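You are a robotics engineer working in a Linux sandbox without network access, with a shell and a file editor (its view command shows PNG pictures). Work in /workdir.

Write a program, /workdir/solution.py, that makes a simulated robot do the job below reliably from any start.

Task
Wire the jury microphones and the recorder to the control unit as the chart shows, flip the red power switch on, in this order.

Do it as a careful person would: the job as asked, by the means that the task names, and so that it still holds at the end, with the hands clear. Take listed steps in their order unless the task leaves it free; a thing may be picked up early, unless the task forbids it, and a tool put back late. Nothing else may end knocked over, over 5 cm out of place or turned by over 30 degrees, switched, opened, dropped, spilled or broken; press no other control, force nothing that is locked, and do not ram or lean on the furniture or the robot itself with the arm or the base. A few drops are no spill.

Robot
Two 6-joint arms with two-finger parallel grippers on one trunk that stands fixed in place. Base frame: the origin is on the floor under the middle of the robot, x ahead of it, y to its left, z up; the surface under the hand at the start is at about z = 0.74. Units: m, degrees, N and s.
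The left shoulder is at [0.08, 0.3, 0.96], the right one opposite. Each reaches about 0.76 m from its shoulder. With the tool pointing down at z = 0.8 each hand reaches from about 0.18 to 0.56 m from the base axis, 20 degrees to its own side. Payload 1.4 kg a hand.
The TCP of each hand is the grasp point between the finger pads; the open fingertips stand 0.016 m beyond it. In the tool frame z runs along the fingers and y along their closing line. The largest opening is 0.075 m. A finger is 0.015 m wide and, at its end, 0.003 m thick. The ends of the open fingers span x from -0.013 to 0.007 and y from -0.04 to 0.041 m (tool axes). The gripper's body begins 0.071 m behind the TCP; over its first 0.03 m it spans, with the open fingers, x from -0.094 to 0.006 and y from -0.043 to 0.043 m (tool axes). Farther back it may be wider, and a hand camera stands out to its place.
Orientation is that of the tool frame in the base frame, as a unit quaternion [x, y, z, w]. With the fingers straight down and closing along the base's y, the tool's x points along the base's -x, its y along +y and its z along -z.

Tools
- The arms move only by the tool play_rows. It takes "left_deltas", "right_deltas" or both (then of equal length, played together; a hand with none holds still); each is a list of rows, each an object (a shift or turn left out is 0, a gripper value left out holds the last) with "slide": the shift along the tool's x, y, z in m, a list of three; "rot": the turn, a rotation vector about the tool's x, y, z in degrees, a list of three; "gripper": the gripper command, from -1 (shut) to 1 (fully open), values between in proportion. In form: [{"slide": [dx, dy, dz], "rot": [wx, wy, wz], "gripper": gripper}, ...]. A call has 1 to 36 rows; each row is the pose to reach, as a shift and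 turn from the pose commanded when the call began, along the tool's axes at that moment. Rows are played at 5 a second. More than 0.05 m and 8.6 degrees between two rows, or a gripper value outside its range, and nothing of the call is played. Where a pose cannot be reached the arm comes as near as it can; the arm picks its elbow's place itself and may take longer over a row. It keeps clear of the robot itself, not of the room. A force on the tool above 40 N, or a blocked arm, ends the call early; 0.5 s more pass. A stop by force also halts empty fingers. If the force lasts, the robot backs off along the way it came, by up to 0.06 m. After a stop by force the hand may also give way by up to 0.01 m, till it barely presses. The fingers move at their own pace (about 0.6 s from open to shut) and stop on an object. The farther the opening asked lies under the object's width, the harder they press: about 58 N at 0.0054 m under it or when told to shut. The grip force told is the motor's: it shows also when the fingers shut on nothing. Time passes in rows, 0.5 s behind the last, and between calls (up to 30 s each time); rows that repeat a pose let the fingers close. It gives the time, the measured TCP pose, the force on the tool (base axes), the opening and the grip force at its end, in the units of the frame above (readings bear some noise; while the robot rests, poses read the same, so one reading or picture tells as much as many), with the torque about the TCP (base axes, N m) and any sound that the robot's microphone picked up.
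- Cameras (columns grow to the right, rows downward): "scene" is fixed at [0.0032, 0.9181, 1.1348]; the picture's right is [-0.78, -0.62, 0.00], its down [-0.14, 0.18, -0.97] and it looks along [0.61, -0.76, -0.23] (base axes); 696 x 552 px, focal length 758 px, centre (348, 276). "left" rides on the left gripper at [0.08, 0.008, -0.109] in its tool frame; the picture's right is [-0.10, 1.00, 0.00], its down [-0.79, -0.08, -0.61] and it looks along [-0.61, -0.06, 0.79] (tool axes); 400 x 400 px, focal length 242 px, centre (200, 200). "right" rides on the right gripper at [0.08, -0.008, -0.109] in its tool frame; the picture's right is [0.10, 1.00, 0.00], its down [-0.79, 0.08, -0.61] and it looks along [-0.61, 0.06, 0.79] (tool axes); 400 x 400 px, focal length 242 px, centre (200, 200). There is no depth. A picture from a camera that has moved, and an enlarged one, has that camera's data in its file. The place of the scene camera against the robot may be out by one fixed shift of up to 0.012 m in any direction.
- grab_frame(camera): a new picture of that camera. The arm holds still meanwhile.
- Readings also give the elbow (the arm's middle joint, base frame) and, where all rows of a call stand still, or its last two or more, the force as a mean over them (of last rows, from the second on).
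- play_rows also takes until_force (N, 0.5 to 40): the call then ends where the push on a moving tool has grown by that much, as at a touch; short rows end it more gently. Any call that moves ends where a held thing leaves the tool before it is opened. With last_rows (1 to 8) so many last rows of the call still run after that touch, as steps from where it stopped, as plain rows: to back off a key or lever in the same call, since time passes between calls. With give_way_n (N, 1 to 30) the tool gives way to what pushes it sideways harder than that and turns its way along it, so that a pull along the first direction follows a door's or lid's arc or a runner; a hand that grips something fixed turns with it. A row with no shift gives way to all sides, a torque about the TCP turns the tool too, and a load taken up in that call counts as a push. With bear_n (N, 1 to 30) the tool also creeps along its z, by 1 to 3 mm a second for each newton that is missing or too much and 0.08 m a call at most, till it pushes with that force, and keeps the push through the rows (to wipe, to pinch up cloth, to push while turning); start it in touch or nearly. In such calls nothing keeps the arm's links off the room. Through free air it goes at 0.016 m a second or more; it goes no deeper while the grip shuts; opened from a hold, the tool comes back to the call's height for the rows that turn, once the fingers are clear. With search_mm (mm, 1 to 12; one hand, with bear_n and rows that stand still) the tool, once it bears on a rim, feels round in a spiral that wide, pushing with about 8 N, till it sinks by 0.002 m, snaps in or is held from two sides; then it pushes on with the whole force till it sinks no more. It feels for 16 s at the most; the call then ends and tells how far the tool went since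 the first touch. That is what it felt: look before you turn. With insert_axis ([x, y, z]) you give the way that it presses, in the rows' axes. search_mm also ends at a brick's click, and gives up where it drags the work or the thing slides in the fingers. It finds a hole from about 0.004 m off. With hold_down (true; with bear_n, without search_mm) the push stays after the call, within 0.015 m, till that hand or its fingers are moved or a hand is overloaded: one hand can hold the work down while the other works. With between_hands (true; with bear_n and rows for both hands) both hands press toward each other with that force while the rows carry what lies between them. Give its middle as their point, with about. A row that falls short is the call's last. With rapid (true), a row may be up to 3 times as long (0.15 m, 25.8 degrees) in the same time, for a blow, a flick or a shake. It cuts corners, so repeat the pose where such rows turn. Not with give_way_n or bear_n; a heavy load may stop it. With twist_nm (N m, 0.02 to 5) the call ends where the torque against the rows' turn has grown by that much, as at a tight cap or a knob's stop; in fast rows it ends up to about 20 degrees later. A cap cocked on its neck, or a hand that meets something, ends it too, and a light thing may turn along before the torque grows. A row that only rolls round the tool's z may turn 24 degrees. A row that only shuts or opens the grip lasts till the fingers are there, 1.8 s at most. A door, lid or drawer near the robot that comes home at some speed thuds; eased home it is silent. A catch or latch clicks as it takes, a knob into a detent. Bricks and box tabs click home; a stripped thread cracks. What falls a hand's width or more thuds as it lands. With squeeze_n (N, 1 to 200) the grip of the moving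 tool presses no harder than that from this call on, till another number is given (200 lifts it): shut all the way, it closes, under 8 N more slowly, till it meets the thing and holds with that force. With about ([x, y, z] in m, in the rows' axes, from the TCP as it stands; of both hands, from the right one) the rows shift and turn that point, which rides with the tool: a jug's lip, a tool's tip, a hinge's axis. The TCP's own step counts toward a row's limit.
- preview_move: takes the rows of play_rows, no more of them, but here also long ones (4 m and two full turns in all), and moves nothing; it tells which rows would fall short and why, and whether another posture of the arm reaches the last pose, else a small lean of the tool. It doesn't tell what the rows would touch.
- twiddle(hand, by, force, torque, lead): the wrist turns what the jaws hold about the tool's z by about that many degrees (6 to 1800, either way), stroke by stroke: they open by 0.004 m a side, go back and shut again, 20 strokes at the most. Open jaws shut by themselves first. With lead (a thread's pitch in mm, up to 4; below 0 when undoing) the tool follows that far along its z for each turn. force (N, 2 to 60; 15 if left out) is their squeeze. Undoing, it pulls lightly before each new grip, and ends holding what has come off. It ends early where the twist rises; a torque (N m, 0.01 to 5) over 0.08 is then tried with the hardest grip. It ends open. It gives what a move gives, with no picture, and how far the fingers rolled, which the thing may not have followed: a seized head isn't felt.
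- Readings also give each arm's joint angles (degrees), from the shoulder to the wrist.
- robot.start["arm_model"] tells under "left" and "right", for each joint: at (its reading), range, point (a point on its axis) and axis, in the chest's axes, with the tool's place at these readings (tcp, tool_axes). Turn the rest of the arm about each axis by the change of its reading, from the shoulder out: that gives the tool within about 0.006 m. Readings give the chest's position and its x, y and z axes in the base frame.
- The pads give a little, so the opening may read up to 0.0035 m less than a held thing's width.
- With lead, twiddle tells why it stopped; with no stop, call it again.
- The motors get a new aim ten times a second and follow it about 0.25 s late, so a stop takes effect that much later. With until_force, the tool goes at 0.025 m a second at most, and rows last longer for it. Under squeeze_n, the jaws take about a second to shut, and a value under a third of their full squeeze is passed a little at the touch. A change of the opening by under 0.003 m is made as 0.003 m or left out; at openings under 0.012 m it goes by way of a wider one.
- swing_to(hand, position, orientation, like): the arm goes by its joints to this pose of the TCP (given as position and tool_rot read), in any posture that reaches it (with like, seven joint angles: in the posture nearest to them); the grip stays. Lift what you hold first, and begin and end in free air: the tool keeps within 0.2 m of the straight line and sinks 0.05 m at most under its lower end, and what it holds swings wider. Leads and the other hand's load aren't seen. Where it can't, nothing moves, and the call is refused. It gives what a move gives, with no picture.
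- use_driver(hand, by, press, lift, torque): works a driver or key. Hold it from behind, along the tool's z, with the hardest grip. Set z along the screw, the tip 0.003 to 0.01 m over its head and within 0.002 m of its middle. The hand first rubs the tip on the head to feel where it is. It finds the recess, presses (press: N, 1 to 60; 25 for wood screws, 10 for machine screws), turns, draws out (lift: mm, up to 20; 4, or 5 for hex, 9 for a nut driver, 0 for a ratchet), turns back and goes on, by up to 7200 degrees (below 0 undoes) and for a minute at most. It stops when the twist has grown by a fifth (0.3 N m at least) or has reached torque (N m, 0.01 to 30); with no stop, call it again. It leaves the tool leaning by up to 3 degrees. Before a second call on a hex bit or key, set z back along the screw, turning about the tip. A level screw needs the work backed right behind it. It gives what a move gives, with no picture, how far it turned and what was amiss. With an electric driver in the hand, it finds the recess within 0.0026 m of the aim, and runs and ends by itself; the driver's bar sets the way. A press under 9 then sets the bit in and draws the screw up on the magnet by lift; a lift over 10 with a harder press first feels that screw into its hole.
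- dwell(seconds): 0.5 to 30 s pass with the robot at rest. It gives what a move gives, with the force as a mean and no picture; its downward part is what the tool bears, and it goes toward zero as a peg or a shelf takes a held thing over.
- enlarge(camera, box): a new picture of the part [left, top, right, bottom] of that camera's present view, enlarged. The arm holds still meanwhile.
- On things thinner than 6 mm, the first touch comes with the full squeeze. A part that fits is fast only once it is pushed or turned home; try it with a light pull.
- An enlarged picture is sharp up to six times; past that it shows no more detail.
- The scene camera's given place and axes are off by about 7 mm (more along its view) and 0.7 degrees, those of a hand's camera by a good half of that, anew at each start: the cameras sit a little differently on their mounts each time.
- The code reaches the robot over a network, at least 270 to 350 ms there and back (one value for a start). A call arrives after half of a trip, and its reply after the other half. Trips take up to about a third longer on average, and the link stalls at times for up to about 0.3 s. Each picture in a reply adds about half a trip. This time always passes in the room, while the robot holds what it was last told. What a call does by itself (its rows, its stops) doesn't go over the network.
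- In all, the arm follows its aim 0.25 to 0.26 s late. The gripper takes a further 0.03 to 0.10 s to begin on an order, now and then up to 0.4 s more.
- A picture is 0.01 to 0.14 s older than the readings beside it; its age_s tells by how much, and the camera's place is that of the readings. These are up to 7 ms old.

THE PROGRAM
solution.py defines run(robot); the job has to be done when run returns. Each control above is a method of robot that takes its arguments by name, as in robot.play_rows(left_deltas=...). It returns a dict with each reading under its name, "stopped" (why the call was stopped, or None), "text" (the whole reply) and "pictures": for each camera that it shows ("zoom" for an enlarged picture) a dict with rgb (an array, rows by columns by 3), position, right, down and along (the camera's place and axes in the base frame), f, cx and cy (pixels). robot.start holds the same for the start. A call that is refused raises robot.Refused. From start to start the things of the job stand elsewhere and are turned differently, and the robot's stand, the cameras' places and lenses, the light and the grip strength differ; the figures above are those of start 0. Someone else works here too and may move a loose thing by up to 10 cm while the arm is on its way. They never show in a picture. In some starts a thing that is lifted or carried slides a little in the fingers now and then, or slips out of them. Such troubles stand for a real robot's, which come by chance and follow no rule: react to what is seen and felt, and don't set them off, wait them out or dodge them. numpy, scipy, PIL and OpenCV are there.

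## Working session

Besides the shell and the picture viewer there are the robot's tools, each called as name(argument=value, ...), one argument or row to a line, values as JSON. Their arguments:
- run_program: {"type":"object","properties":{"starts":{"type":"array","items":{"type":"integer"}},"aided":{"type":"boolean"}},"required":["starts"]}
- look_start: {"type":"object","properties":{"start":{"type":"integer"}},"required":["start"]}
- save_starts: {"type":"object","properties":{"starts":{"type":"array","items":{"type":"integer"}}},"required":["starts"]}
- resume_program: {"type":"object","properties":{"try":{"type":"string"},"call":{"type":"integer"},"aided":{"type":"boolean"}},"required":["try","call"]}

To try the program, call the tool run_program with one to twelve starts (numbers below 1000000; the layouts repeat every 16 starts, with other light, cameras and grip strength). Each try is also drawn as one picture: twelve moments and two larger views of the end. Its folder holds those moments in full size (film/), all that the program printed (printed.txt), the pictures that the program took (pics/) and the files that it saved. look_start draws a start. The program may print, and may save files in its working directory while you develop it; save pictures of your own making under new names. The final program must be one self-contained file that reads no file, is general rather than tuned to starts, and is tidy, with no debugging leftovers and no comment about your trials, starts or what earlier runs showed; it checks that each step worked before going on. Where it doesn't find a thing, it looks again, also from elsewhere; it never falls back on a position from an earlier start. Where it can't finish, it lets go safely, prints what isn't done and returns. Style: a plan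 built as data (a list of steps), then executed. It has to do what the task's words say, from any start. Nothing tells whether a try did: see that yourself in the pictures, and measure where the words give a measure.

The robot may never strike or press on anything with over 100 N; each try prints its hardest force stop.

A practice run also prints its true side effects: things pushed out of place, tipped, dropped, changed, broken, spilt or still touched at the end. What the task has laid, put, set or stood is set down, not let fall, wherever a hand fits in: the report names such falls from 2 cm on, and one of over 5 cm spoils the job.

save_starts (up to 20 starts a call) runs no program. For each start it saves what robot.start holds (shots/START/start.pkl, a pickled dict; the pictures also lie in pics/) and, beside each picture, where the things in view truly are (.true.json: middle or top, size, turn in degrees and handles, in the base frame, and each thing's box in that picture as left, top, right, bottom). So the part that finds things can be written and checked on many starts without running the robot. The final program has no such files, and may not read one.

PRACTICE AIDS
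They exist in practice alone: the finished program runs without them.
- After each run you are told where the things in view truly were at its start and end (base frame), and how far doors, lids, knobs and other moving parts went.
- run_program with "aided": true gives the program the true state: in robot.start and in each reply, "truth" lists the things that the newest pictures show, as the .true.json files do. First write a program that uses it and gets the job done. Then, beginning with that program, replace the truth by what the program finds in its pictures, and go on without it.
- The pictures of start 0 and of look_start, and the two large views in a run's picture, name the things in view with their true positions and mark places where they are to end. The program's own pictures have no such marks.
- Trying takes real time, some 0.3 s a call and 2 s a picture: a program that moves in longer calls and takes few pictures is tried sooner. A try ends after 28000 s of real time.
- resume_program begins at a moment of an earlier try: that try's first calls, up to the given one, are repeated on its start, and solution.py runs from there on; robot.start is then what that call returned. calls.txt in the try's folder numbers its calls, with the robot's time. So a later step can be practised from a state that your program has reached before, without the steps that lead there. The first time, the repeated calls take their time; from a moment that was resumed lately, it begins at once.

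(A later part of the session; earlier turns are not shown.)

```bash
cd /workdir; cat src/p5_plugs.py src/p6_grasps.py
```

```text
# --------------------------------------------------------------------- plugs

def ring(x, radius, count=16):
    angles = (np.arange(count) + 0.5) * 2 * np.pi / count
    return np.c_[np.full(count, x), radius * np.cos(angles), radius * np.sin(angles)]


class PlugKind:
    """A plug's shape as convex clouds. Its frame lies in the middle of the body's front, x toward the tip."""

    def __init__(self, colour, length, width, height, rounding, relief, tip):
        self.colour, self.length, self.width, self.height, self.tip = colour, length, width, height, tip
        if colour == "red":
            radius = (width / 2 - rounding) / np.cos(np.pi / 8)
            core = np.vstack([ring(-rounding, radius, 8), ring(rounding - length, radius, 8)])
        else:
            half = np.array([length, width, height]) / 2 - rounding
            core = np.array(list(itertools.product((-1, 1), repeat=3))) * half - [length / 2, 0, 0]
        ball = unit(np.array([way for way in itertools.product((-1, 0, 1), repeat=3) if any(way)], float))
        self.body = (core[:, None] + rounding * ball).reshape(-1, 3)
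        relief_length, thick, thin = relief
        self.tail = length + relief_length
        self.relief = np.vstack([ring(-length, thick), ring(-self.tail, thin)])
        self.stub = np.vstack([ring(-self.tail, thin), ring(-self.tail - 25 * MM, thin + 2 * MM)])
        self.middle = np.array([-length / 2, 0, 0])


PLUGS = {
    "blue": PlugKind("blue", 30 * MM, 17 * MM, 14 * MM, 1.8 * MM, np.array([11, 4.75, 3]) * MM, 12 * MM),
    "red": PlugKind("red", 30 * MM, 13.5 * MM, 13.5 * MM, 0.3 * MM, np.array([11, 4.75, 3]) * MM, 29 * MM),
}


def hull_of(picture, cloud):
    """The corners of a convex cloud's outline, as points and as pixels."""
    pixels = picture.project(cloud).astype(np.float32)
    order = cv2.convexHull(pixels, returnPoints=False)[:, 0]
    return cloud[order], pixels[order]


def plug_outline(picture, kind, pose):
    """Points along the plug's outline, their pixels and outward pixel normals."""
    hulls = [hull_of(picture, pose.apply(cloud)) for cloud in (kind.body, kind.relief, kind.stub)]
    margin = 0.8 * MM * picture.scale(pose.p)
    outline = []
    for hull, count in zip(hulls, (72, 24)):
        corners, pixels = hull
        sides = np.roll(pixels, -1, 0) - pixels
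        lengths = np.linalg.norm(sides, axis=1)
        ends = np.cumsum(lengths)
        for place in (np.arange(count) + 0.5) * ends[-1] / count:
            k = np.searchsorted(ends, place)
            share = 1 - (ends[k] - place) / lengths[k]
            pixel = pixels[k] + share * sides[k]
            if all(other is hull or cv2.pointPolygonTest(other[1], tuple(map(float, pixel)), True) < -margin
                   for other in hulls):
                point = corners[k] + share * (corners[(k + 1) % len(corners)] - corners[k])
                outline.append(np.r_[point, sides[k, 1] / lengths[k], -sides[k, 0] / lengths[k]])
    points, normals = np.hsplit(np.array(outline), [3])
    return points, picture.project(points), normals


def fit_plug(pictures, kind, prior, spread, start=None, reaches=(3, 3, 2, 1.5, 1, 0.7, 0.7)):
    """Fit a plug's outline, with a prior pose and its spread about the body's middle in the plug's axes.

    Gives the pose and the share of the visible outline that agrees with it.
    """
    pose = start or prior
    axes = np.kron(np.eye(2), prior.R)
    information = axes @ np.diag(np.asarray(spread) ** -2.0) @ axes.T
    for reach in reaches:
        middle = pose.apply(kind.middle)
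        total = information.copy()
        pull = information @ np.r_[prior.apply(kind.middle) - middle, turn_vector(prior.R @ pose.R.T)]
        agreed = []
        for picture in pictures:
            scale = picture.scale(middle)
            points, pixels, normals = plug_outline(picture, kind, pose)
            search = max(reach * MM * scale, 1.5)
            offset, strength = picture.find_edges(kind.colour, pixels, normals, search, -1, length=0.5 * MM * scale)
            sigma = 0.4 + 0.15 * MM * scale
            weight = np.clip(strength / 6 - 0.5, 0, 1) * tukey(offset, 1.1 * search) / sigma ** 2
            slopes = picture.slopes(points, normals)
            slopes = np.hstack([slopes, np.cross(points - middle, slopes)])
            total += slopes.T @ (weight[:, None] * slopes)
            pull += slopes.T @ (weight * offset)
            visible = picture.read("free", pixels + 3 * normals) > 0.99
            agreed += list(((weight > 0) & (np.abs(offset) < 2 * sigma))[visible])
        step = np.linalg.solve(total, pull)
        pose = Pose(pose.R, middle).nudged(step).advanced(*-kind.middle)
    return pose, np.sum(agreed) / max(len(agreed), 20)


def slide_outline(picture, kind, pose, reach):
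    """Slide the plug's outline over the picture, at its height. Gives the best score and the pose there."""
    _, pixels, normals = plug_outline(picture, kind, pose)
    middle, name = pose.apply(kind.middle), "is " + kind.colour
    pitch = MM * picture.scale(middle)
    steps = np.arange(-reach / MM, reach / MM + 0.1) * pitch
    shifts = np.stack(np.meshgrid(steps, steps), -1).reshape(-1, 1, 2)
    inside, outside = (picture.read(name, pixels + shifts + way * 1.3 * pitch * normals) for way in (-1, 1))
    cable, tip = (picture.read(name, picture.project(pose.apply(np.outer(places, [1, 0, 0]))) + shifts).mean(1)
                  for places in (-kind.tail + np.array([6, 3, 0, -3]) * MM, np.array([8, 10, 12]) * MM))
    scores = 0.8 * (inside * (1 - 0.7 * outside)).mean(1) + 0.2 * (cable - tip)
    best = picture.on_plane(picture.project(middle) + shifts[scores.argmax(), 0], middle[2])
    return scores.max(), pose.shifted(best - middle)


@dataclass
class Plug:
    """A loose plug as it was last seen."""
    kind: PlugKind
    pose: Pose
    score: float

    @property
    def middle(self):
        return self.pose.apply(self.kind.middle)


LYING = np.r_[20 * MM, 20 * MM, 1.5 * MM, np.radians([6, 3, 25])]


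def sight_plugs(picture, kind, allowed):
    """The plugs of this kind that lie on the table, at places that the given test allows."""
    mask = picture.channel("is " + kind.colour) * picture.channel("free")
    thickness = cv2.GaussianBlur(cv2.distanceTransform(mask.astype(np.uint8), cv2.DIST_L2, 5), (0, 0), 1.5)
    rows, columns = np.nonzero((thickness > 2) & (thickness == ndimage.maximum_filter(thickness, 7)))
    middles = picture.on_plane(np.c_[columns, rows].astype(float), TABLE + kind.height / 2)
    radii = thickness[rows, columns] / picture.scale(middles)
    tried, plugs = [], []
    for radius, middle in sorted(zip(radii, middles), key=lambda spot: -spot[0]):
        if radius < 3.8 * MM or not allowed(middle) or any(np.linalg.norm(middle - other) < 9 * MM for other in tried):
            continue
        tried.append(middle)
        guesses = [slide_outline(picture, kind, level_pose(*middle, yaw).advanced(*-kind.middle), 8 * MM)
                   for yaw in np.radians(np.arange(0, 360, 12))]
        pose = max(guesses, key=lambda guess: guess[0])[1]
        pose, agreed = fit_plug([picture], kind, pose, LYING, reaches=(2.5, 2, 1.5, 1.5))
        plugs.append(Plug(kind, pose, (slide_outline(picture, kind, pose, MM)[0] + agreed) / 2))
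    return plugs


def distinct_plugs(plugs, least=0.55):
    kept = []
    for plug in sorted(plugs, key=lambda plug: -plug.score):
        if plug.score > least and all(np.linalg.norm(plug.middle - other.middle) > 16 * MM for other in kept):
            kept.append(plug)
    return kept


def trace_cable(picture, kind, start, ends, in_open):
    """Follow the cable from one plug for a lead's length. Gives the misfit of its ending at each other plug."""
    height, stride = TABLE + 3 * MM, 6 * MM

    def tail(pose):
        here, beyond = picture.on_plane(picture.project(pose.apply(kind.stub[[0, 16]] * [1, 0, 0])), height)
        return complex(*here[:2]), complex(*unit(beyond - here)[:2])

    def miss(places):
        points = np.stack([places.real, places.imag, np.full(places.shape, height)], -1)
        pixels = picture.project(points)
        other = picture.read("is red" if kind.colour == "blue" else "is blue", pixels)
        shown = picture.read("free", pixels) * (1 - other) * in_open(points)
        return (1 - picture.read("is " + kind.colour, pixels)) * (0.3 + 0.7 * shown)

    goals, goal_headings = np.array([tail(end) for end in ends]).T[:, :, None]
    bends = np.radians([-36, -22, -12, -5, 0, 5, 12, 22, 36])
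    place, heading = tail(start)
    places, headings, costs = place + 1j * heading * np.arange(-1, 2) * MM, np.full(3, heading), np.zeros(3)
    best = np.full(len(ends), np.inf)
    for length in np.arange(stride, 1.25 * CABLE, stride):
        headings = headings[:, None] * np.exp(1j * bends)
        places = places[:, None] + stride * headings
        costs = costs[:, None] + 2.5 * bends ** 2 + miss(places) + miss(places - stride / 2 * headings)
        order = np.argsort(costs, axis=None)
        places, headings, costs = (values.ravel()[order] for values in (places, headings, costs))
        cells = np.round(places / (2.5 * MM)) + 1e4 * np.round(np.angle(headings) / 0.2)
        keep = np.sort(np.unique(cells, return_index=True)[1])[:1500]
        places, headings, costs = places[keep], headings[keep], costs[keep]
        arrival = (np.abs(places - goals) / (4 * MM)) ** 2 + (np.abs(headings + goal_headings) / 0.5) ** 2
        best = np.minimum(best, (costs + arrival).min(1) + ((length - CABLE) / (18 * MM)) ** 2)
    return best


def side_by_side(one, other):
    """How unlike the two ends of a lead that was laid down in a U these plugs lie."""
    along, across, _ = one.pose.R.T @ (other.middle - one.middle)
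    return ((along / (20 * MM)) ** 2 + ((abs(across) - 55 * MM) / (14 * MM)) ** 2
            + (wrap(one.pose.yaw - other.pose.yaw) / 0.3) ** 2)


def pairings(items):
    """All ways to pair these items off; of an odd number, one is left over."""
    if len(items) % 2:
        for spare in items:
            yield from pairings([item for item in items if item != spare])
    elif not items:
        yield []
    else:
        for mate in items[1:]:
            for rest in pairings([item for item in items[1:] if item != mate]):
                yield [(items[0], mate)] + rest


# -------------------------------------------------------------------- grasps

GRASP_TILT = 30
GRASP_BACK = 25 * MM  # from the front of a plug's body to the fingertips' rear corner
CARRY_HEIGHT = TABLE + 45 * MM


def hand_points(arm, gap):
    """Points all over the fingers, the gripper's body and the camera, in the tool frame."""
    shares = np.linspace(0, 1, 4)[:, None, None]
    fingers = [(part[:4] + shares * (part[4:] - part[:4])).reshape(-1, 3) for part in hand_parts(gap)]
    camera = arm.mount.apply(np.array(list(itertools.product((-16, 16), (-16, 16), (-26, 4)))) * MM)
    return np.vstack(fingers + [camera])


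@dataclass
class Grasp:
    """A way to take a plug. held is the plug's pose in the tool frame once the pads have squared it up."""
    arm: Arm
    kind: PlugKind
    tool: Pose
    rise: np.ndarray
    gap: float
    held: Pose

    def tool_for(self, plug_pose):
        return plug_pose @ self.held.inverse()

    @property
    def plug(self):
        return self.arm.tool @ self.held


def make_grasp(arm, plug, tilt, twist, lean, gap, floor):
    """The grasp with the hand at these angles to the plug, and its lower fingertip this high over the table."""
    backward = abs(twist) > 90
    tool = hand_pose(0, 0, 0, tilt, np.degrees(wrap(plug.pose.yaw + np.radians(twist))), lean)
    squared = Pose(tool.R @ hand_pose(0, 0, 0, tilt).R.T, plug.middle)
    height = TABLE + floor + (gap / 2 + 2 * MM) * abs(np.sin(np.radians(lean)))
    depth = min(5.5 * MM, plug.middle[2] - height)
    corner = squared.apply([plug.kind.length / 2 - GRASP_BACK, 0, -depth])
    tool = tool.shifted(corner - tool.apply(FINGERTIP))
    lying = (squared @ level_pose(0, 0, 0, np.pi * backward)).advanced(*-plug.kind.middle)
    return Grasp(arm, plug.kind, tool, squared.R[:, 2], gap, tool.inverse() @ lying)


def clutter(picture, plug, grasp):
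    """The share of the table under the closing fingers that other plugs and cables cover."""
    along, across = np.meshgrid(np.linspace(-6, 10, 9) * MM,
                                np.linspace(plug.kind.width / 2 + 3 * MM, grasp.gap / 2 + 3 * MM, 6))
    corner = grasp.tool.apply(FINGERTIP)
    frame = level_pose(*corner[:2], TABLE + 4 * MM, np.radians(hand_numbers(grasp.tool)[4]))
    points = frame.apply(np.vstack([np.c_[along.ravel(), side * across.ravel(), 0 * along.ravel()] for side in (-1, 1)]))
    own = hull_of(picture, plug.pose.apply(np.vstack([plug.kind.body, plug.kind.relief])))[1]
    margin = 1.5 * MM * picture.scale(corner)
    apart = [cv2.pointPolygonTest(own, tuple(map(float, pixel)), True) < -margin for pixel in picture.project(points)]
    return np.mean((picture.sample("is blue", points) + picture.sample("is red", points)) * apart)


class Push:
    """Pushes a held plug along its axis with a chosen force, by leading the soft joints."""

    # What the wrist gives, for each newton, beyond what the readings show.
    GIVE_BACK, GIVE_DOWN, GIVE_PITCH = 0.25 * MM, 0.15 * MM, 0.14
    # Small motions that free a stuck plug: sideways and upward in mm, pitch and yaw in degrees.
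    STILL = [(0, 0, 0, 0)]
    SEEKING = [(4, 0, 0, 0), (0, 2, 0, 0), (-4, 0, 0, 0), (0, -2, 0, 0)] + STILL
    ROCKING = [[(0, 0, -2.5, 0), (0, 0, 2.5, 0)] + STILL, [(0, 0, 0, 5), (0, 0, 0, -5)] + STILL]

    def __init__(self, grasp):
        self.grasp, self.arm = grasp, grasp.arm
        self.force = 0.0
        self.slack = self.arm.slack
        self.arm.clicked = False

    def bear(self, aim, motions):
        """Push toward this pose of the plug. Gives how far the plug has stayed behind it, or None after a stop."""
        load = self.arm.yielding(self.grasp.plug.p, self.force * aim.R[:, 0]) @ self.slack
        commands = []
        for sideways, upward, pitch, yaw in motions:
            rocked = Pose(turn(np.radians([0, pitch - self.GIVE_PITCH * self.force, yaw])),
                          np.array([0, sideways * MM, upward * MM + self.GIVE_DOWN * self.force]))
            commands += [self.arm.as_read(self.grasp.tool_for(aim @ rocked)) @ load] * min(2, len(motions))
        if self.arm.steer(*commands, stride=8 * MM):
            return -aim.inverse().apply(self.grasp.plug.p)[0]
        return None

    def feed(self, mouth):
        """Bring the tip into the socket with little force. Gives whether it went in."""
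        for _ in range(25):
            ahead = mouth.inverse().apply(self.grasp.plug.p)[0]
            depth = self.grasp.kind.tip + ahead - self.GIVE_BACK * self.force
            if depth > 6 * MM:
                return True
            if self.force > 5.5:
                break
            lag = self.bear(mouth.advanced(x=ahead + 4 * MM), self.SEEKING if self.force > 3 else self.STILL)
            if lag is None:
                break
            if depth < -6 * MM:
                self.slack = self.slack.toward(self.arm.slack, 0.5)
            else:
                self.force = max(0.0, self.force + 0.2 * lag / MM)
        return False

    def press(self, height):
        """Press harder and harder, going along with the box if it slides, until the plug clicks or the force is spent."""
        start, spent = self.grasp.plug, 0
        for stroke in range(35):
            plug = self.grasp.plug
            if self.arm.clicked or spent > 3 or start.inverse().apply(plug.p)[0] > self.grasp.kind.tip + 40 * MM:
                return
            aim = level_pose(*plug.p[:2], height, plug.yaw).advanced(x=2 * MM)
            lag = self.bear(aim, self.ROCKING[stroke % 2] if self.force > 10 else self.STILL)
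            if lag is None:
                return
            if lag > -2 * MM:
                limit = self.arm.strongest(plug.p, aim.R[:, 0])
                spent += self.force >= limit - 0.5
                self.force = min(limit, self.force + 1.5)

    def relax(self):
        eased = self.arm.read_tool.shifted(-self.GIVE_BACK * self.force * self.grasp.plug.R[:, 0])
        self.arm.steer(eased @ self.slack, stride=15 * MM)
        self.force = 0.0
        self.arm.steer(self.arm.read_tool)

    def is_stuck(self):
        """Whether the socket holds the plug against a pull that is too light to drag the box."""
        start = self.grasp.plug
        self.arm.steer(self.arm.command.shifted(-11 * MM * start.R[:, 0]), stride=5 * MM)
        followed = -start.inverse().apply(self.grasp.plug.p)[0]
        self.arm.steer(self.arm.read_tool)
        return followed < 5 * MM


# -------------------------------------------------------------------- switch

KNOB = np.array([35, 0, 67]) * MM  # the middle of its travel, in the control unit's frame
KNOB_SIZE = np.array([16, 12, 18]) * MM
KNOB_TRAVEL = 14 * MM


def sight_knob(picture, box):
    """The pose of the switch's knob and whether it stands at ON, the right end of its dark plate; None if unseen."""
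    knob = box.advanced(*KNOB)
    count, _, sizes, centres = cv2.connectedComponentsWithStats(picture.channel("is red").astype(np.uint8))
    for blob in range(1, count):
        middle = picture.on_plane(centres[blob], knob.p[2])
        area = sizes[blob, cv2.CC_STAT_AREA] / picture.scale(middle) ** 2
        if np.linalg.norm(middle - knob.p) < 30 * MM and 150 * MM ** 2 < area < 480 * MM ** 2:
            knob = Pose(box.R, middle)
            beside = np.array(list(itertools.product((-7, -4, -1), (12, 15, 18), (-9,)))) * MM
            left, right = (np.median(picture.sample("grey", knob.apply(beside * [1, way, 1]))) for way in (1, -1))
            if min(left, right) < 0.7 * max(left, right):
                return knob, left < right
    return None
```

```bash
cd /workdir; cat src/p7_job.py src/p8_plan.py
```

```text
# ----------------------------------------------------------------------- job

class Job:
    def __init__(self, robot):
        self.arms = {side: Arm(robot, side) for side in ("left", "right")}
        self.room = Room(self.arms)
        self.home = set()
        self.pairs = {}
        self.mate = None
        self.grasp = None
        self.busy = None

    def use(self, arm):
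        """Give one arm the table; the other waits at its own side."""
        if self.busy not in (None, arm):
            self.park()
        self.busy = arm
        return arm

    def park(self):
        self.busy.travel(hand_pose(0.30, 0.36 * self.busy.sign, 0.95, 15))
        self.busy = None

    def arm_for(self, point):
        return self.use(self.arms["left" if point[1] > -0.02 else "right"])

    # ---- survey

    def calibrate_hand(self, side):
        arm = self.use(self.arms[side])
        for x, y, z in ((0.33, 0.3, 0.885), (0.28, 0.36, 0.86), (0.36, 0.2, 0.87), (0.3, 0.1, 0.87)):
            arm.travel(hand_pose(x, y * arm.sign, z, 0), gap=OPEN)
            mount = fit_fingers(Picture(arm.zoom([100, 80, 300, 280]), arm))
            if mount is not None:
                arm.mount = mount
                return
        raise Trouble(f"the {side} camera doesn't show its fingertips")

    def find_boxes(self, side, names):
        """Find these boxes, which stand in this order from left to right."""
        arm = self.use(self.arms[side])
        sighted = {BOXES[name]: [] for name in names}
        for x, y, yaw in ((0.36, 0.22, 0), (0.36, 0.36, 0), (0.36, 0.08, 0), (0.3, 0.28, 10), (0.3, 0.14, -10)):
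            arm.travel(hand_pose(x, y * arm.sign, 0.92, 36, yaw * arm.sign), gap=0)
            picture = arm.wide_picture()
            for kind, found in sighted.items():
                found += [(score, np.mean(list(sockets.values()), axis=0)[1], picture, sockets)
                          for score, sockets in sight_boxes(picture, kind)[:4] if score > kind.least_score]
            rows = [row for row in itertools.product(*(sighted[BOXES[name]] for name in names))
                    if all(0.11 < left[1] - right[1] < 0.27 for left, right in zip(row, row[1:]))]
            if rows:
                row = dict(zip(names, max(rows, key=lambda row: sum(box[0] for box in row))))
                for source in dict.fromkeys(box[2] for box in row.values()):
                    self.room.introduce(source, {name: box[3] for name, box in row.items() if box[2] is source})
            if self.room.known.issuperset(names):
                return
        raise Trouble("not found: " + ", ".join(name for name in names if name not in self.room.known))

    def measure_boxes(self, side, names):
        """Look at these boxes from close by; that also calibrates the arm."""
        arm = self.use(self.arms[side])
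        for name in names:
            self.view_box(arm, name)

    def view_box(self, arm, name):
        """Measure a box by its free sockets, wherever it has got to."""
        for attempt, (back, offset, yaw) in enumerate(((0.12, 0, 0), (0.12, 0.04, -15), (0.12, -0.04, 15), (0.2, 0, 0))):
            box = self.room.box(name)
            arm.travel(hand_pose(box.p[0] - back, box.p[1] + offset, 0.87, 40, yaw), gap=0)
            picture = arm.wide_picture()
            seen = self.room.observe([picture], reach=20 * MM)
            if any(box == name for box, _ in seen) or attempt and self.room.find_again(picture, name):
                return
        raise Trouble(f"the {name} isn't where it was")

    def sight_leads(self, kind):
        """The loose plugs of this kind, and the pictures that show them."""
        expected = sum(colour == kind.colour for colour, *_ in LEADS) * 2 - list(self.room.plugged.values()).count(kind)
        plugs, pictures = [], []
        for x, y, tilt in ((0.28, 0.18, 12), (0.26, 0.1, -4), (0.3, 0.32, 18)):
            for arm in sorted(self.arms.values(), key=lambda arm: arm is not self.busy):
                self.use(arm).travel(hand_pose(x, y * arm.sign, 1.015, tilt), gap=0)
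                pictures.append(arm.wide_picture())
                plugs += sight_plugs(pictures[-1], kind, self.room.in_open)
            plugs = distinct_plugs(plugs)
            if sum(plug.score > 0.7 for plug in plugs) >= expected:
                break
        return plugs[:expected], pictures

    def pair_plugs(self, kind, fixed=None):
        """Pair the loose plugs into leads; fixed is the seated end of a lead whose other end is loose."""
        plugs, pictures = self.sight_leads(kind)
        plugs += [fixed] if fixed else []
        costs = np.zeros((len(plugs), len(plugs)))
        if len(plugs) > 2:
            poses = [plug.pose for plug in plugs]
            traced = np.min([[trace_cable(picture, kind, pose, poses, self.room.in_open) for pose in poses]
                             for picture in pictures], axis=0)
            costs += np.minimum(traced, traced.T).clip(0, 30)
            for (i, one), (j, other) in itertools.combinations(enumerate(plugs), 2):
                costs[i, j] += min(15, self.unlikeness(one, other, fixed))
        best = min(pairings(list(range(len(plugs)))), key=lambda pairs: sum(costs[pair] for pair in pairs))
        pairs = [(plugs[i], plugs[j]) for i, j in best]
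        if fixed is None:
            self.pairs[kind] = pairs
        return pairs

    def unlikeness(self, one, other, fixed):
        """How badly two plugs fit to being one lead, going by how they lie and by the last pairing."""
        def strayed(plug, earlier):
            return (np.linalg.norm(plug.middle - earlier.middle) / (20 * MM)) ** 2

        if other is fixed:
            return min(5, strayed(one, self.mate))
        earlier = [order for pair in self.pairs.get(one.kind, []) for order in (pair, pair[::-1])]
        return min([side_by_side(one, other)] + [strayed(one, a) + strayed(other, b) + 2 for a, b in earlier])

    # ---- wiring

    def connect(self, colour, left, right):
        """Join two sockets with a lead."""
        kind = PLUGS[colour]
        for attempt in range(12):
            filled = [socket for socket in (left, right) if socket in self.room.plugged]
            unsure = [socket for socket in filled if socket not in self.home]
            try:
                if unsure:
                    self.press_again(unsure[0], attempt)
                elif not filled:
                    self.plug_in(*self.first_end(kind, left, right))
                elif len(filled) == 1:
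                    self.plug_in(*self.second_end(kind, filled[0], left, right))
                else:
                    return
            except Trouble as trouble:
                print(f"{' '.join(left)} to {' '.join(right)}: {trouble}; trying again")
                self.let_go()
        raise Trouble("too many tries")

    def first_end(self, kind, left, right):
        """Of the leftmost lead, the plug and socket that leave the cable uncrossed and the other plug uncovered."""
        pairs = self.pair_plugs(kind)
        if not pairs:
            raise Trouble(f"no {kind.colour} lead in sight")
        one, other = max(pairs, key=lambda pair: sum(plug.pose.apply([-0.08, 0, 0])[1] for plug in pair))
        if one.pose.inverse().apply(other.middle)[1] > other.pose.inverse().apply(one.middle)[1]:
            one, other = other, one
        options = [(self.room.socket(*left).p[1] - other.middle[1], one, left, other),
                   (one.middle[1] - self.room.socket(*right).p[1], other, right, one)]
        _, plug, socket, self.mate = max(options, key=lambda option: option[0])
        return plug, socket

    def second_end(self, kind, done, left, right):
        fixed = Plug(kind, self.room.socket(*done), 1.0)
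        for plug, other in self.pair_plugs(kind, fixed):
            if other is fixed:
                self.mate = plug
                return plug, right if done == left else left
        raise Trouble("the lead's loose end isn't in sight")

    def plug_in(self, plug, socket):
        grasp = self.pick(plug, socket)
        if not self.fit_to_insert(grasp, socket):
            return self.set_down(grasp, socket)
        for _ in range(3):
            self.carry(grasp, socket)
            mouth = self.room.socket(*socket)
            grasp.arm.move(grasp.tool_for(mouth.advanced(-grasp.kind.tip - 16 * MM)), stride=10 * MM)
            push = Push(grasp)
            if push.feed(mouth):
                push.press(mouth.p[2])
            if self.end_push(push, socket):
                return
            self.room.loosen(socket[0], 5 * MM, 0.03)
            grasp.arm.move(grasp.tool_for(mouth.advanced(-grasp.kind.tip - 20 * MM)), stride=10 * MM)
        raise Trouble("the plug doesn't go in")

    def end_push(self, push, socket):
        """Ease off, and leave the plug if the socket has taken it. Gives whether it has."""
        arm, name = push.arm, socket[0]
        push.relax()
        if arm.clicked:
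            self.home.add(socket)
        elif not push.is_stuck():
            self.room.plugged.pop(socket, None)
            return False
        self.room.follow(*socket, push.grasp.plug)
        self.room.plugged[socket] = push.grasp.kind
        self.release()
        if self.room.free_sockets(name):
            self.view_box(arm, name)
        return True

    def view_plugged(self, arm, socket):
        """The plug in this socket as seen from above, or None if it isn't there."""
        kind = self.room.plugged[socket]
        plug = Plug(kind, self.room.socket(*socket), 1.0)
        for back, yaw in ((0.01, 0), (0.03, 15), (0.03, -15)):
            arm.travel(hand_pose(*plug.middle + [-back, 0, 0.085], 18, yaw), gap=0.05)
            picture = arm.close_picture(plug.middle, 0.1)
            pose = slide_outline(picture, kind, plug.pose, 15 * MM)[1]
            pose, agreed = fit_plug([picture], kind, pose, np.r_[10 * MM, 10 * MM, 4 * MM, np.radians([4, 3, 8])])
            if agreed > 0.5 and pose.p[2] > TABLE + 18 * MM:
                return Plug(kind, pose, agreed)
        return None

    def press_again(self, socket, attempt):
        """Take a fresh, flatter grip on a plug that hasn't clicked, and push it home."""
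        arm = self.arm_for(self.room.socket(*socket).p)
        plug = self.view_plugged(arm, socket)
        if plug is None:
            del self.room.plugged[socket]
            raise Trouble("the plug has fallen out")
        mouth = self.room.socket(*socket)
        plug.pose = level_pose(*plug.pose.p[:2], mouth.p[2], plug.pose.yaw)
        grasps = [make_grasp(arm, plug, tilt, 0, 0, plug.kind.width + 12 * MM, 0) for tilt in (48, 40, GRASP_TILT)]
        self.take(next((grasp for grasp in grasps if arm.reaches(grasp.tool)), grasps[-1]), plug)
        push = Push(self.grasp)
        push.press(mouth.p[2])
        if not self.end_push(push, socket):
            raise Trouble("the plug has come out")

    def fit_to_insert(self, grasp, socket):
        tool = grasp.tool_for(self.room.socket(*socket))
        points = tool.apply(hand_points(grasp.arm, grasp.kind.width))
        return (self.room.clearance(points) > 3 * MM and points[:, 2].min() > TABLE + 12 * MM
                and abs(hand_numbers(tool)[4]) < 45 and grasp.arm.reaches(tool)
                and grasp.arm.reaches(tool.shifted([-0.07, 0, 0.02])))

    def choose_grasp(self, plug, socket, arms, picture=None):
        options = []
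        for arm, tilt, twist, lean in itertools.product(
                arms, (GRASP_TILT, 15, 0), (0, -10, 10, -20, 20, 180, 165, 195), (0, -12, 12, -22, 22)):
            cost = ((GRASP_TILT - tilt) / 15 + min(abs(twist), abs(twist - 180)) / 8 + abs(lean) / 7
                    + 10 * (tilt < GRASP_TILT or abs(twist) > 90) - 3 * arm.sign * self.room.socket(*socket).p[1])
            options.append((cost, arm, tilt, twist, lean))
        best, least = None, np.inf
        for cost, arm, tilt, twist, lean in sorted(options, key=lambda option: option[0]):
            if cost >= least:
                break
            grasp = make_grasp(arm, plug, tilt, twist, lean, plug.kind.width + 14 * MM, 1.5 * MM)
            if not (arm.reaches(grasp.tool) and arm.reaches(raised(grasp.tool, TRAVEL_HEIGHT))):
                continue
            if cost < 9 and not self.fit_to_insert(grasp, socket):
                cost += 10
            for play, floor in itertools.product(np.array([14, 10, 7]) * MM, (1.5 * MM, 5 * MM)):
                sweep = plug.kind.length * abs(np.sin(np.radians(twist))) / 2
                grasp = make_grasp(arm, plug, tilt, twist, lean, plug.kind.width + play + sweep, floor)
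                room = self.room.clearance(grasp.tool.apply(hand_points(arm, grasp.gap)))
                covered = 0 if picture is None else clutter(picture, plug, grasp)
                total = (cost + (14 * MM - play) / (7 * MM) + 4 * np.clip(1 - room / (8 * MM), 0, None)
                         + (2 + 5 * covered if floor > 2 * MM else min(60 * covered, 8)))
                if room > 1.5 * MM and total < least:
                    best, least = grasp, total
        if best is None:
            raise Trouble("no way to take the plug")
        return best

    def measure_plug(self, plug, pictures, reach):
        """Fit a loose plug to close pictures."""
        pose = slide_outline(pictures[-1], plug.kind, plug.pose, reach)[1] if reach else plug.pose
        spread = np.r_[10 * MM, 10 * MM, 2 * MM, np.radians([8, 4, 15])]
        pose, agreed = fit_plug(pictures, plug.kind, pose, spread)
        if agreed < 0.5:
            raise Trouble("the plug isn't where it was")
        return Plug(plug.kind, pose, agreed)

    def pick(self, plug, socket):
        grasp = self.choose_grasp(plug, socket, self.arms.values())
        arm = self.use(grasp.arm)
        heading = hand_numbers(grasp.tool)[4]
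        ahead = level_pose(*plug.middle, np.radians(heading))
        views = [hand_pose(*ahead.apply([lead, 0, 0.09]), tilt, heading) for lead, tilt in ((0.03, 0), (0.01, 10), (-0.02, 20))]
        arm.travel(next(filter(arm.reaches, views), raised(grasp.tool, TRAVEL_HEIGHT)), gap=0.05)
        above = arm.close_picture(plug.middle, 0.11)
        plug = self.measure_plug(plug, [above], 20 * MM)
        self.take(self.choose_grasp(plug, socket, [arm], above), plug)
        return self.grasp

    def take(self, grasp, plug):
        """Go down to a plug, look once more, and close the fingers on it."""
        arm = grasp.arm
        arm.move(grasp.tool.shifted(grasp.rise * 0.07), grasp.tool.shifted(grasp.rise * 0.022), gap=grasp.gap)
        nearer = self.measure_plug(plug, [arm.close_picture(plug.middle, 0.07)], 0)
        shift = nearer.middle - plug.middle
        if np.linalg.norm(shift) > 8 * MM:
            raise Trouble("the plug has moved")
        grasp.tool = grasp.tool.shifted(shift * [1, 1, 0])
        arm.approach(grasp.tool)
        arm.approach(grasp.tool)
        self.grasp = grasp
        grasp.held = grasp.held.shifted((arm.tool.inverse() @ grasp.tool).p * [1, 0, 1])
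        arm.set_fingers(0)
        try:
            if not -2.2 * MM < arm.gap - plug.kind.width < 1.2 * MM:
                raise Trouble(f"the fingers closed to {arm.gap / MM:.1f} mm")
            self.measure_held(grasp)
        except Trouble:
            self.release()
            raise

    def measure_held(self, grasp):
        """Measure how the plug sits in the fingers."""
        arm, kind = grasp.arm, grasp.kind
        if arm.gap < kind.width - 5 * MM:
            raise Trouble("the plug has slipped out")
        picture = arm.close_picture(grasp.plug.apply(kind.middle), 0.06)
        prior = picture.tool @ grasp.held
        spread = np.r_[2 * MM, 0.7 * MM, 1.5 * MM, np.radians([1.5, 3, 1])]
        pose, agreed = fit_plug([picture], kind, prior, spread)
        if agreed < 0.5:
            raise Trouble("the plug isn't square in the fingers")
        grasp.held = picture.tool.inverse() @ pose

    def front_line(self):
        return min(self.room.box(name).apply([0, way * BOXES[name].width / 2, 0])[0] for name in BOXES for way in (-1, 1))

    def bring(self, grasp, target):
        """Carry the plug low over the table to this pose, in short steps, and give way if its cable is caught."""
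        arm, start = grasp.arm, grasp.plug
        lifted = start.shifted(start.R[:, 2] * 0.02) if start.p[2] < TABLE + 25 * MM else start
        ends = [raised(level_pose(min(pose.p[0], self.front_line() - grasp.kind.tip - 0.045), *pose.p[1:], pose.yaw), CARRY_HEIGHT)
                for pose in (lifted, target)]
        way = [arm.tool]
        for pose in (lifted, *ends, target):
            last, step = hand_numbers(way[-1]), hand_numbers(grasp.tool_for(pose)) - hand_numbers(way[-1])
            count = int(max(np.linalg.norm(step[:3]) / (35 * MM), np.abs(step[3:]).max() / 30)) + 1
            way += [hand_pose(*(last + step * (k + 1) / count)) for k in range(count)]
        for k in range(1, len(way)):
            arm.move(way[k], stride=15 * MM)
            if arm.gap < grasp.kind.width - 5 * MM:
                raise Trouble("the plug has slipped out")
            if np.linalg.norm(turn_vector(arm.slack.R)) > np.radians(7):
                arm.move(*way[max(0, k - 2):k][::-1], stride=15 * MM)
                raise Trouble("the cable is caught")

    def carry(self, grasp, socket):
        """Bring the plug beside its socket and measure both there."""
        name, label = socket
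        inward = -np.sign(BOXES[name].sockets[label][0]) or -1
        side = inward if len(self.room.free_sockets(name)) > 1 else -inward
        for offset, height in ((0.04 * side, 0.02), (-0.04 * side, 0.02), (0.048 * side, 0.035)):
            self.bring(grasp, self.room.socket(*socket).advanced(-grasp.kind.tip - 0.045, offset, height))
            self.measure_held(grasp)
            self.room.loosen(name, 1 * MM, 0.01)
            picture = grasp.arm.close_picture(self.room.box(name).apply([0, 0, 0.03]), 0.15)
            if socket in self.room.observe([picture], [name], reach=15 * MM):
                return
        self.let_go()
        self.view_box(grasp.arm, name)
        raise Trouble("the socket isn't where it was")

    def set_down(self, grasp, socket):
        """Lay the plug down where it can be taken in the right way."""
        arm, plug = grasp.arm, grasp.plug
        for yaw in np.radians([0, 20, 40, 60, 80]) * np.sign(plug.yaw):
            place = level_pose(min(plug.p[0], self.front_line() - 0.09), plug.p[1], TABLE + 8 * MM, yaw)
            if arm.reaches(grasp.tool_for(place)):
                break
        self.bring(grasp, raised(place, CARRY_HEIGHT))
        arm.move(grasp.tool_for(place), stride=8 * MM)
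        self.release()

    def release(self):
        arm = self.grasp.arm
        arm.set_fingers(self.grasp.kind.width + 10 * MM)
        self.grasp = None
        arm.move(arm.tool.shifted(UP * 0.02 - [0.004, 0, 0]), raised(arm.tool.shifted([-0.02, 0, 0]), TRAVEL_HEIGHT), stride=12 * MM)

    def let_go(self):
        """Lay down whatever is held."""
        grasp = self.grasp
        if grasp is None:
            return
        arm, plug = grasp.arm, grasp.plug
        arm.command = arm.read_tool
        if plug.p[2] > TABLE + 12 * MM and arm.gap > 3 * MM:
            back = level_pose(min(plug.p[0], self.front_line() - 0.08), *plug.p[1:], plug.yaw)
            place = level_pose(*back.p[:2], TABLE + 8 * MM, back.yaw)
            arm.steer(*[arm.as_read(grasp.tool_for(pose)) for pose in (back, place)], stride=10 * MM)
        self.release()

    def check_wiring(self):
        """Look at every plug, and put back any that has come out."""
        for _ in range(3):
            for socket in sorted(self.room.plugged, key=lambda socket: self.room.socket(*socket).p[1]):
                if self.view_plugged(self.arm_for(self.room.socket(*socket).p), socket) is None:
                    print(f"{' '.join(socket)} is empty")
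                    del self.room.plugged[socket]
                    self.home.discard(socket)
            if len(self.home) == 2 * len(LEADS):
                return
            for lead in LEADS:
                self.connect(*lead)
        raise Trouble("plugs keep coming out")

    # ---- switch

    def view_switch(self, arm):
        box = self.room.box("control")
        for back, offset, tilt in ((0.0, 0.0, 18), (0.02, 0.02, 25), (0.02, -0.02, 25)):
            arm.travel(hand_pose(*box.apply(KNOB + [-back, offset, 0.08]), tilt, np.degrees(box.yaw)), gap=OPEN)
            seen = sight_knob(arm.close_picture(box.apply(KNOB), 0.12), box)
            if seen:
                return seen
        raise Trouble("the switch isn't in sight")

    def switch_on(self):
        """Grip the knob and slide it to ON, bearing down on it so that the unit stays put."""
        arm = self.arm_for(self.room.box("control").p)
        for attempt in range(4):
            knob, on = self.view_switch(arm)
            if on:
                return
            tool = hand_pose(*knob.apply([-5 * MM, 0, 14 * MM]), 20, np.degrees(knob.yaw))
            arm.move(tool.shifted(UP * 0.025), gap=0.034)
            arm.approach(tool)
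            arm.set_fingers(0)
            start, slack, arm.clicked = arm.read_tool, arm.slack, False
            way = -knob.R[:, 1]
            for force in np.arange(3, arm.strongest(knob.p, way), 1.5):
                slid = (arm.read_tool.p - start.p) @ way
                if slid - 0.4 * MM * force > KNOB_TRAVEL + 4 * MM or arm.gap < KNOB_SIZE[1] / 2:
                    break
                clicked = arm.clicked
                load = arm.yielding(knob.p, force * way - max(0, force - 4) * (1 + attempt / 2) * UP)
                if not arm.steer(start.shifted((slid + 2 * MM) * way) @ load @ slack, stride=10 * MM) or clicked:
                    break
            arm.steer(arm.read_tool @ slack, stride=15 * MM)
            arm.set_fingers(0.034)
            arm.move(arm.tool.shifted(UP * 0.03), stride=15 * MM)
        if not self.view_switch(arm)[1]:
            raise Trouble("the switch doesn't stay at ON")


# ---------------------------------------------------------------------- plan

LEADS = [
    ("blue", ("control", "MICS"), ("microphone 1", "IN")),
    ("blue", ("microphone 1", "OUT"), ("microphone 2", "IN")),
    ("blue", ("microphone 2", "OUT"), ("microphone 3", "IN")),
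    ("red", ("recorder", "IN"), ("control", "REC")),
]

PLAN = [
    ("calibrate the left hand", Job.calibrate_hand, ("left",)),
    ("find the recorder and the control unit", Job.find_boxes, ("left", ["recorder", "control"])),
    ("calibrate the right hand", Job.calibrate_hand, ("right",)),
    ("find the microphones", Job.find_boxes, ("right", ["microphone 1", "microphone 2", "microphone 3"])),
    ("measure from the right", Job.measure_boxes, ("right", ["microphone 3", "microphone 2", "microphone 1"])),
    ("measure from the left", Job.measure_boxes, ("left", ["recorder", "control", "microphone 1"])),
    *[(f"join {' '.join(left)} to {' '.join(right)}", Job.connect, (colour, left, right)) for colour, left, right in LEADS],
    ("check the wiring", Job.check_wiring, ()),
    ("flip the power switch on", Job.switch_on, ()),
]


def run(robot):
    job = Job(robot)
    for number, (title, step, arguments) in enumerate(PLAN):
        try:
            step(job, *arguments)
        except (Trouble, robot.Refused) as trouble:
            print(f"Could not {title}: {trouble}")
            print("Not done: " + "; ".join(title for title, *_ in PLAN[number:]))
            job.let_go()
            break
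    job.park()
```

```bash
cd /workdir; cat dev/wrap.py dev/build.py dev/sum.py dev/notes.py dev/snap.py dev/exp5.py; ls dev; ls; nproc; free -g
```

```text
# ---- development wrapper
import pickle, traceback, io, contextlib, zlib
np.set_printoptions(suppress=True, precision=1, linewidth=200)
NOTES = []; TRACE = []; _STATE = {'calls': 0, 't': 0}
def _t(*a): TRACE.append('[%d %.0fs] ' % (_STATE['calls'], _STATE['t']) + ' '.join(str(x) for x in a))
class _Rec:
    def __init__(s, r):
        s._r = r; s.start = r.start; s.Refused = r.Refused; s.log = []
    def __getattr__(s, name):
        def call(**kw):
            try: out = getattr(s._r, name)(**kw)
            except s.Refused as e: _t('REFUSED', e); raise
            _STATE['calls'] += 1; _STATE['t'] = out.get('time', _STATE['t'])
            s.log.append((name, kw, out))
            odd = [l for l in out['text'].split('\n') if l.startswith(('heard', 'stopped')) or 'reach' in l or 'short' in l]
            if odd: _t('   !!', odd)
            return out
        return call
def _note(tag, pic, pts=None, **kw):
    NOTES.append(dict(tag=tag, call=_STATE['calls'], rgb=cv2.imencode('.jpg', pic.rgb.clip(0, 255).astype(np.uint8), [1, 92])[1], pts=pts, **kw))
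def _pp(p): return '%s %s' % (np.round(p.p * 1000, 1), np.round(Rotation.from_matrix(p.R).as_euler('xyz', degrees=True), 1))
def _hook(owner, name, after=None, before=None):
    get = (lambda: owner[name]) if isinstance(owner, dict) else (lambda: getattr(owner, name))
    try: f = get()
    except (KeyError, AttributeError): return
    def g(*a, **k):
        c = before(*a, **k) if before else None
        out = f(*a, **k)
        if after: after(out, *a, **k)
        return out
    if isinstance(owner, dict): owner[name] = g
    else: setattr(owner, name, g)
import sys as _sys
def _fit_after(out, pictures, kind, prior, *a, **k):
    who = _sys._getframe(2).f_code.co_name
    if who == 'sight_plugs' or who.startswith('<'): return
    _note('%s %.2f' % (who[-5:], out[1]), pictures[-1], plug_outline(pictures[-1], kind, out[0])[1]); _t('  ', who, '%.2f' % out[1], _pp(out[0]), 'd', _pp(prior.inverse() @ out[0]), 'gap %.1f' % (pictures[-1].gap * 1000))
_hook(globals(), 'fit_plug', _fit_after)
def _obs_after(out, room, pictures, *a, **k):
    pic = pictures[0]; pts = [pic.project(room.box(n).apply(socket_edges(BOXES[n], l)[0])) for n in room.known for l in BOXES[n].sockets]
    _note('obs %d' % len(out), pic, np.vstack(pts) if pts else None)
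    _t('   observe', sorted(n[0] + n[-1] + l for n, l in out), {n[0] + n[-1]: np.round(room.state[room.index[n]] * [1e3, 1e3, 57.3, 1e3, 57.3], 1).tolist() for n in {n for n, _ in out}} if len(out) < 3 else '')
_hook(Room, 'observe', _obs_after)
def _leads_after(out, job, kind, *a):
    for pic in out[1]: _note('map', pic, np.vstack([plug_outline(pic, kind, p.pose)[1] for p in out[0]]) if out[0] else None)
_hook(Job, 'sight_leads', _leads_after)
_hook(Job, 'pair_plugs', lambda out, *a, **k: _t('pairs', [['%.0f,%.0f/%.0f %.2f' % (*(p.middle[:2] * 1000), np.degrees(p.pose.yaw), p.score) for p in q] for q in out]))
_hook(Job, 'choose_grasp', lambda g, job, plug, *a, **k: _t('   grasp', g.arm.side, np.round(hand_numbers(g.tool) * [1e3, 1e3, 1e3, 1, 1, 1]), 'gap %.0f' % (g.gap * 1000), 'plug yaw %.0f' % np.degrees(plug.pose.yaw)))
for _n in ('plug_in', 'set_down', 'let_go', 'press_again', 'carry', 'check_wiring', 'switch_on'): _hook(Job, _n, before=(lambda n: lambda *a, **k: _t(n, [x for x in a if isinstance(x, tuple)]))(_n))
def _bear_after(out, push, aim, motions):
    if not hasattr(push, 'ref'): push.ref = _sys._getframe(2).f_locals.get('mouth', aim)
    _t('      f %.1f' % push.force, _sys._getframe(2).f_code.co_name, len(motions), _pp(push.ref.inverse() @ push.grasp.plug), _STATE['force'])
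_hook(Push, 'bear', _bear_after)
def _take_after(out, arm, reply): _STATE['force'] = reply[arm.side + '_force']
_hook(Arm, 'take_readings', _take_after)
_hook(Push, 'relax', before=lambda push: _t('PUSHED', push.grasp.kind.colour, push.arm.side, 'f %.1f' % push.force, 'click' if push.arm.clicked else 'NOCLICK', _pp(push.ref.inverse() @ push.grasp.plug) if hasattr(push, 'ref') else ''))
_hook(Push, 'is_stuck', lambda out, push: _t('stuck', out))
def _move_after(out, arm, *a, **k):
    if _sys._getframe(2).f_code.co_name == 'bring':
        a = np.degrees(np.linalg.norm(turn_vector(arm.slack.R)))
        if a > 2.5: _t('   strain %.1f' % a, _pp(arm.tool))
_hook(Arm, 'move', _move_after)
def _knob_after(out, pic, box): _note('knob', pic, pic.project(out[0].apply(np.array(list(itertools.product((-.5, .5), repeat=3))) * KNOB_SIZE)) if out else None); _t('knob', out and (_pp(out[0]), out[1]))
_hook(globals(), 'sight_knob', _knob_after)
_print = print
def print(*a):
    _t('PRINT', *a)
    if not str(a[0]).endswith('again'): _print(*a)
_run = run
def run(robot):
    rec = _Rec(robot)
    try:
        _run(rec)
    except Exception:
        _t(traceback.format_exc()); print(traceback.format_exc()[-400:])
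    finally:
        open('trace.txt', 'w').write('\n'.join(TRACE) + '\n')
        pickle.dump(dict(start=robot.start, log=rec.log, notes=NOTES), open('log.pkl', 'wb'))
import glob,sys
s=''.join(open(f).read() for f in sorted(glob.glob('/workdir/src/p*.py')))
for f in sys.argv[1:]: s+='\n\n'+open(f).read()
compile(s,'s','exec'); open('/workdir/solution.py','w').write(s); print(len(s.splitlines()),'lines')
import sys,glob,re
for d in sorted(glob.glob('/workdir/runs/%03d_start*'%int(sys.argv[1])),key=lambda d:int(d.split('start')[1])):
    if len(sys.argv)>2 and d.split('start')[1] not in sys.argv[2:]: continue
    L=open(d+'/trace.txt').read().splitlines(); out=[]
    for l in L:
        m=re.match(r'\[(\d+) (\d+)s\] (.*)',l)
        if not m: continue
        c,t,x=m.groups()
        if x.startswith('plug_in'): s=re.findall(r"'([^']*)'",x); out.append('| %s%s%s@%s'%(s[0][0],s[0][-1],s[1],c))
        elif x.startswith('PUSHED'): w=x.split(); out.append('%s%s%s'%(w[2][0].upper(),w[4],'' if w[5]=='click' else '!NO'))
        elif x.startswith(('set_down','press_again','stuck','REFUSED')): out.append('<%s@%s>'%(x.split(' [')[0][:30],c))
        elif x.startswith('PRINT'): out.append('{%s@%s}'%(x[6:].split(': ',1)[-1].replace('; trying again','').replace('the ','')[:40],c))
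        elif x.startswith('knob'): out.append('knob:'+x.split()[-1][:-1].replace('np.','').strip('_'))
        elif 'stopped in' in x: out.append('STOP(%s)@%s'%((re.findall(r'at (\d+ N)',x) or ['blocked'])[0],c))
        elif 'heard' in x and not re.search('snap|click',x): out.append('%s@%s'%(x.split('heard: ')[1][:14],c))
    print('==',d.split('start')[1],'%ss'%t,' '.join(out))
import sys,glob,pickle; sys.path.insert(0,'/workdir/dev')
import numpy as np, cv2
from tile import tile
def folder(run):
    r,_,s=run.partition(':'); return sorted(glob.glob(f'/workdir/runs/{int(r):03d}_start{s or "*"}'))[0]
def load(run): return pickle.load(open(folder(run)+'/log.pkl','rb'))
def render(n,size,pts=True):
    im=n['rgb'] if n['rgb'].ndim==3 else cv2.imdecode(n['rgb'],1); k=size/max(im.shape[:2]); im=cv2.resize(im,None,fx=k,fy=k,interpolation=cv2.INTER_AREA if k<1 else cv2.INTER_CUBIC)
    if pts and n.get('pts') is not None:
        for p in np.clip((n['pts']+0.5)*k-0.5,-1000,3000): cv2.circle(im,tuple(np.round(p*16).astype(int).tolist()),12,(255,255,0),-1,cv2.LINE_AA,4)
    cv2.putText(im,f"{n.get('call')} {n['tag']}",(3,14),0,0.5,(0,255,0),1); return im
def pick(run,sel):
    N=[n for n in load(run)['notes'] if 'rgb' in n]
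    tags=[s for s in sel if not s[0].isdigit()]; rng=[tuple(map(int,(s.split('-')*2)[:2])) for s in sel if s[0].isdigit()]
    return [n for n in N if (not tags or any(t.lstrip('_') in n['tag'] for t in tags)) and (not rng or any(a<=n['call']<=b for a,b in rng))]
if __name__=='__main__':
    tile([render(n,int(sys.argv[3])) for n in pick(sys.argv[1],sys.argv[4:])],'/workdir/dev/t.png',int(sys.argv[2]))
"""python dev/snap.py RUN:START CALL -> dev/state.py holding the Job as it stood after that call."""
import sys,pickle,base64,zlib,os,tempfile; sys.path.insert(0,'/workdir/dev')
from notes import folder,load
run,call=sys.argv[1],int(sys.argv[2]); D=load(run)
G={'__name__':'sol'}; exec(compile(open(folder(run)+'/solution.py').read(),'sol','exec'),G)
class Stop(BaseException): pass
class R:
    start=D['start']; n=0
    class Refused(Exception): pass
    def __getattr__(s,name):
        def f(**kw):
            if R.n>=call:
                fr=sys._getframe()
                while not isinstance(fr.f_locals.get('job'),G['Job']): fr=fr.f_back
                R.flat=flat(fr.f_locals['job']); raise Stop
            nm,k,out=D['log'][R.n]; R.n+=1; assert nm==name,(R.n,nm,name)
            if isinstance(out,Exception): raise R.Refused(str(out))
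            return out
        return f
def flat(o):
    n=type(o).__name__
    if n=='PlugKind': return ('@kind',o.colour)
    if n=='Arm' and flat.deep: return ('@arm',o.side)
    if n in('Job','Room','Pose','Grasp','Plug','Arm'):
        if n=='Job':
            flat.deep=False; arms={}
            for k,a in o.arms.items(): flat.deep=False; arms[k]=flat(a)
            flat.deep=True; return arms,{k:flat(v) for k,v in o.__dict__.items()}
        return ('@obj',n,{k:flat(v) for k,v in o.__dict__.items() if k not in('robot','debug')})
    if isinstance(o,dict): return ('@dict',[(flat(k),flat(v)) for k,v in o.items()])
    if isinstance(o,list): return [flat(v) for v in o]
    if isinstance(o,tuple): return ('@tuple',[flat(v) for v in o])
    if n=='Picture': return None
    return o
os.chdir(tempfile.mkdtemp())
try: G['run'](R())
except Stop: pass
blob=base64.b64encode(zlib.compress(pickle.dumps(R.flat))).decode()
open('/workdir/dev/state.py','w').write('''
import base64,zlib,pickle
def restore(robot):
    arms,fields=pickle.loads(zlib.decompress(base64.b64decode("%s")))
    made={}
    def un(o):
        if isinstance(o,list): return [un(v) for v in o]
        if not isinstance(o,tuple): return o
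        if o[0]=='@kind': return PLUGS[o[1]]
        if o[0]=='@arm': return made[o[1]]
        if o[0]=='@dict': return {un(k):un(v) for k,v in o[1]}
        if o[0]=='@tuple': return tuple(un(v) for v in o[1])
        x=object.__new__(globals()[o[1]]); x.__dict__.update({k:un(v) for k,v in o[2].items()}); return x
    for k,a in arms.items(): made[k]=un(a); made[k].robot=robot
    job=object.__new__(Job); job.__dict__.update({k:un(v) for k,v in fields.items()})
    return job
'''%blob)
print('ok',len(blob))
def _run(robot):
    job = restore(robot); g = job.grasp; arm = g.arm; socket = SOCK
    mouth = job.room.socket(*socket); arm.take_readings(robot.start)
    for d in (16, 8, 2):
        arm.approach(g.tool_for(mouth.advanced(-g.kind.tip - d * MM)))
        pic = arm.close_picture(mouth.advanced(-0.012).p, 0.05)
        pts = np.vstack([pic.project(job.room.box(socket[0]).apply(socket_edges(BOXES[socket[0]], socket[1])[0])), plug_outline(pic, g.kind, g.plug)[1]])
        _note('mouth', pic, pts); _print(_pp(mouth.inverse() @ g.plug))
    T = robot.grab_frame(camera=arm.side).get('truth')
    _print([(t['name'], t['centre'], t.get('yaw'), t.get('tilt')) for t in T if abs(t['centre'][1] - mouth.p[1]) < 0.07])
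SOCK = ('microphone 1', 'OUT')
a.py
b.py
base0.py
blk.py
build.py
cache_0_left.pkl
cache_0_right.pkl
cache_10_left.pkl
cache_10_right.pkl
cache_11_left.pkl
cache_11_right.pkl
cache_12_left.pkl
cache_12_right.pkl
cache_13_left.pkl
cache_13_right.pkl
cache_14_left.pkl
cache_14_right.pkl
cache_15_left.pkl
cache_15_right.pkl
cache_1_left.pkl
cache_1_right.pkl
cache_2_left.pkl
cache_2_right.pkl
cache_3_left.pkl
cache_3_right.pkl
cache_4_left.pkl
cache_4_right.pkl
cache_5_left.pkl
cache_5_right.pkl
cache_6_left.pkl
cache_6_right.pkl
cache_7_left.pkl
cache_7_right.pkl
cache_8_left.pkl
cache_8_right.pkl
cache_9_left.pkl
cache_9_right.pkl
cal.py
det.py
dims.py
exp1.py
exp2.py
exp3.py
exp4.py
exp5.py
exp_common.py
geo.py
kin.py
kin0.pkl
lib.py
m0.png
m1.png
m2.png
m3.png
maps.py
mont.py
notes.py
pairtest.py
rect.py
sfm.py
sfm0.pkl
snap.py
state.py
stiff.py
sum.py
t.png
tile.py
tr.py
wrap.py
dev
pics
runs
shots
solution.py
src
start0
2
               total        used        free      shared  buff/cache   available
Mem:               3           0           3           0           0           3
Swap:              0           0           0
```

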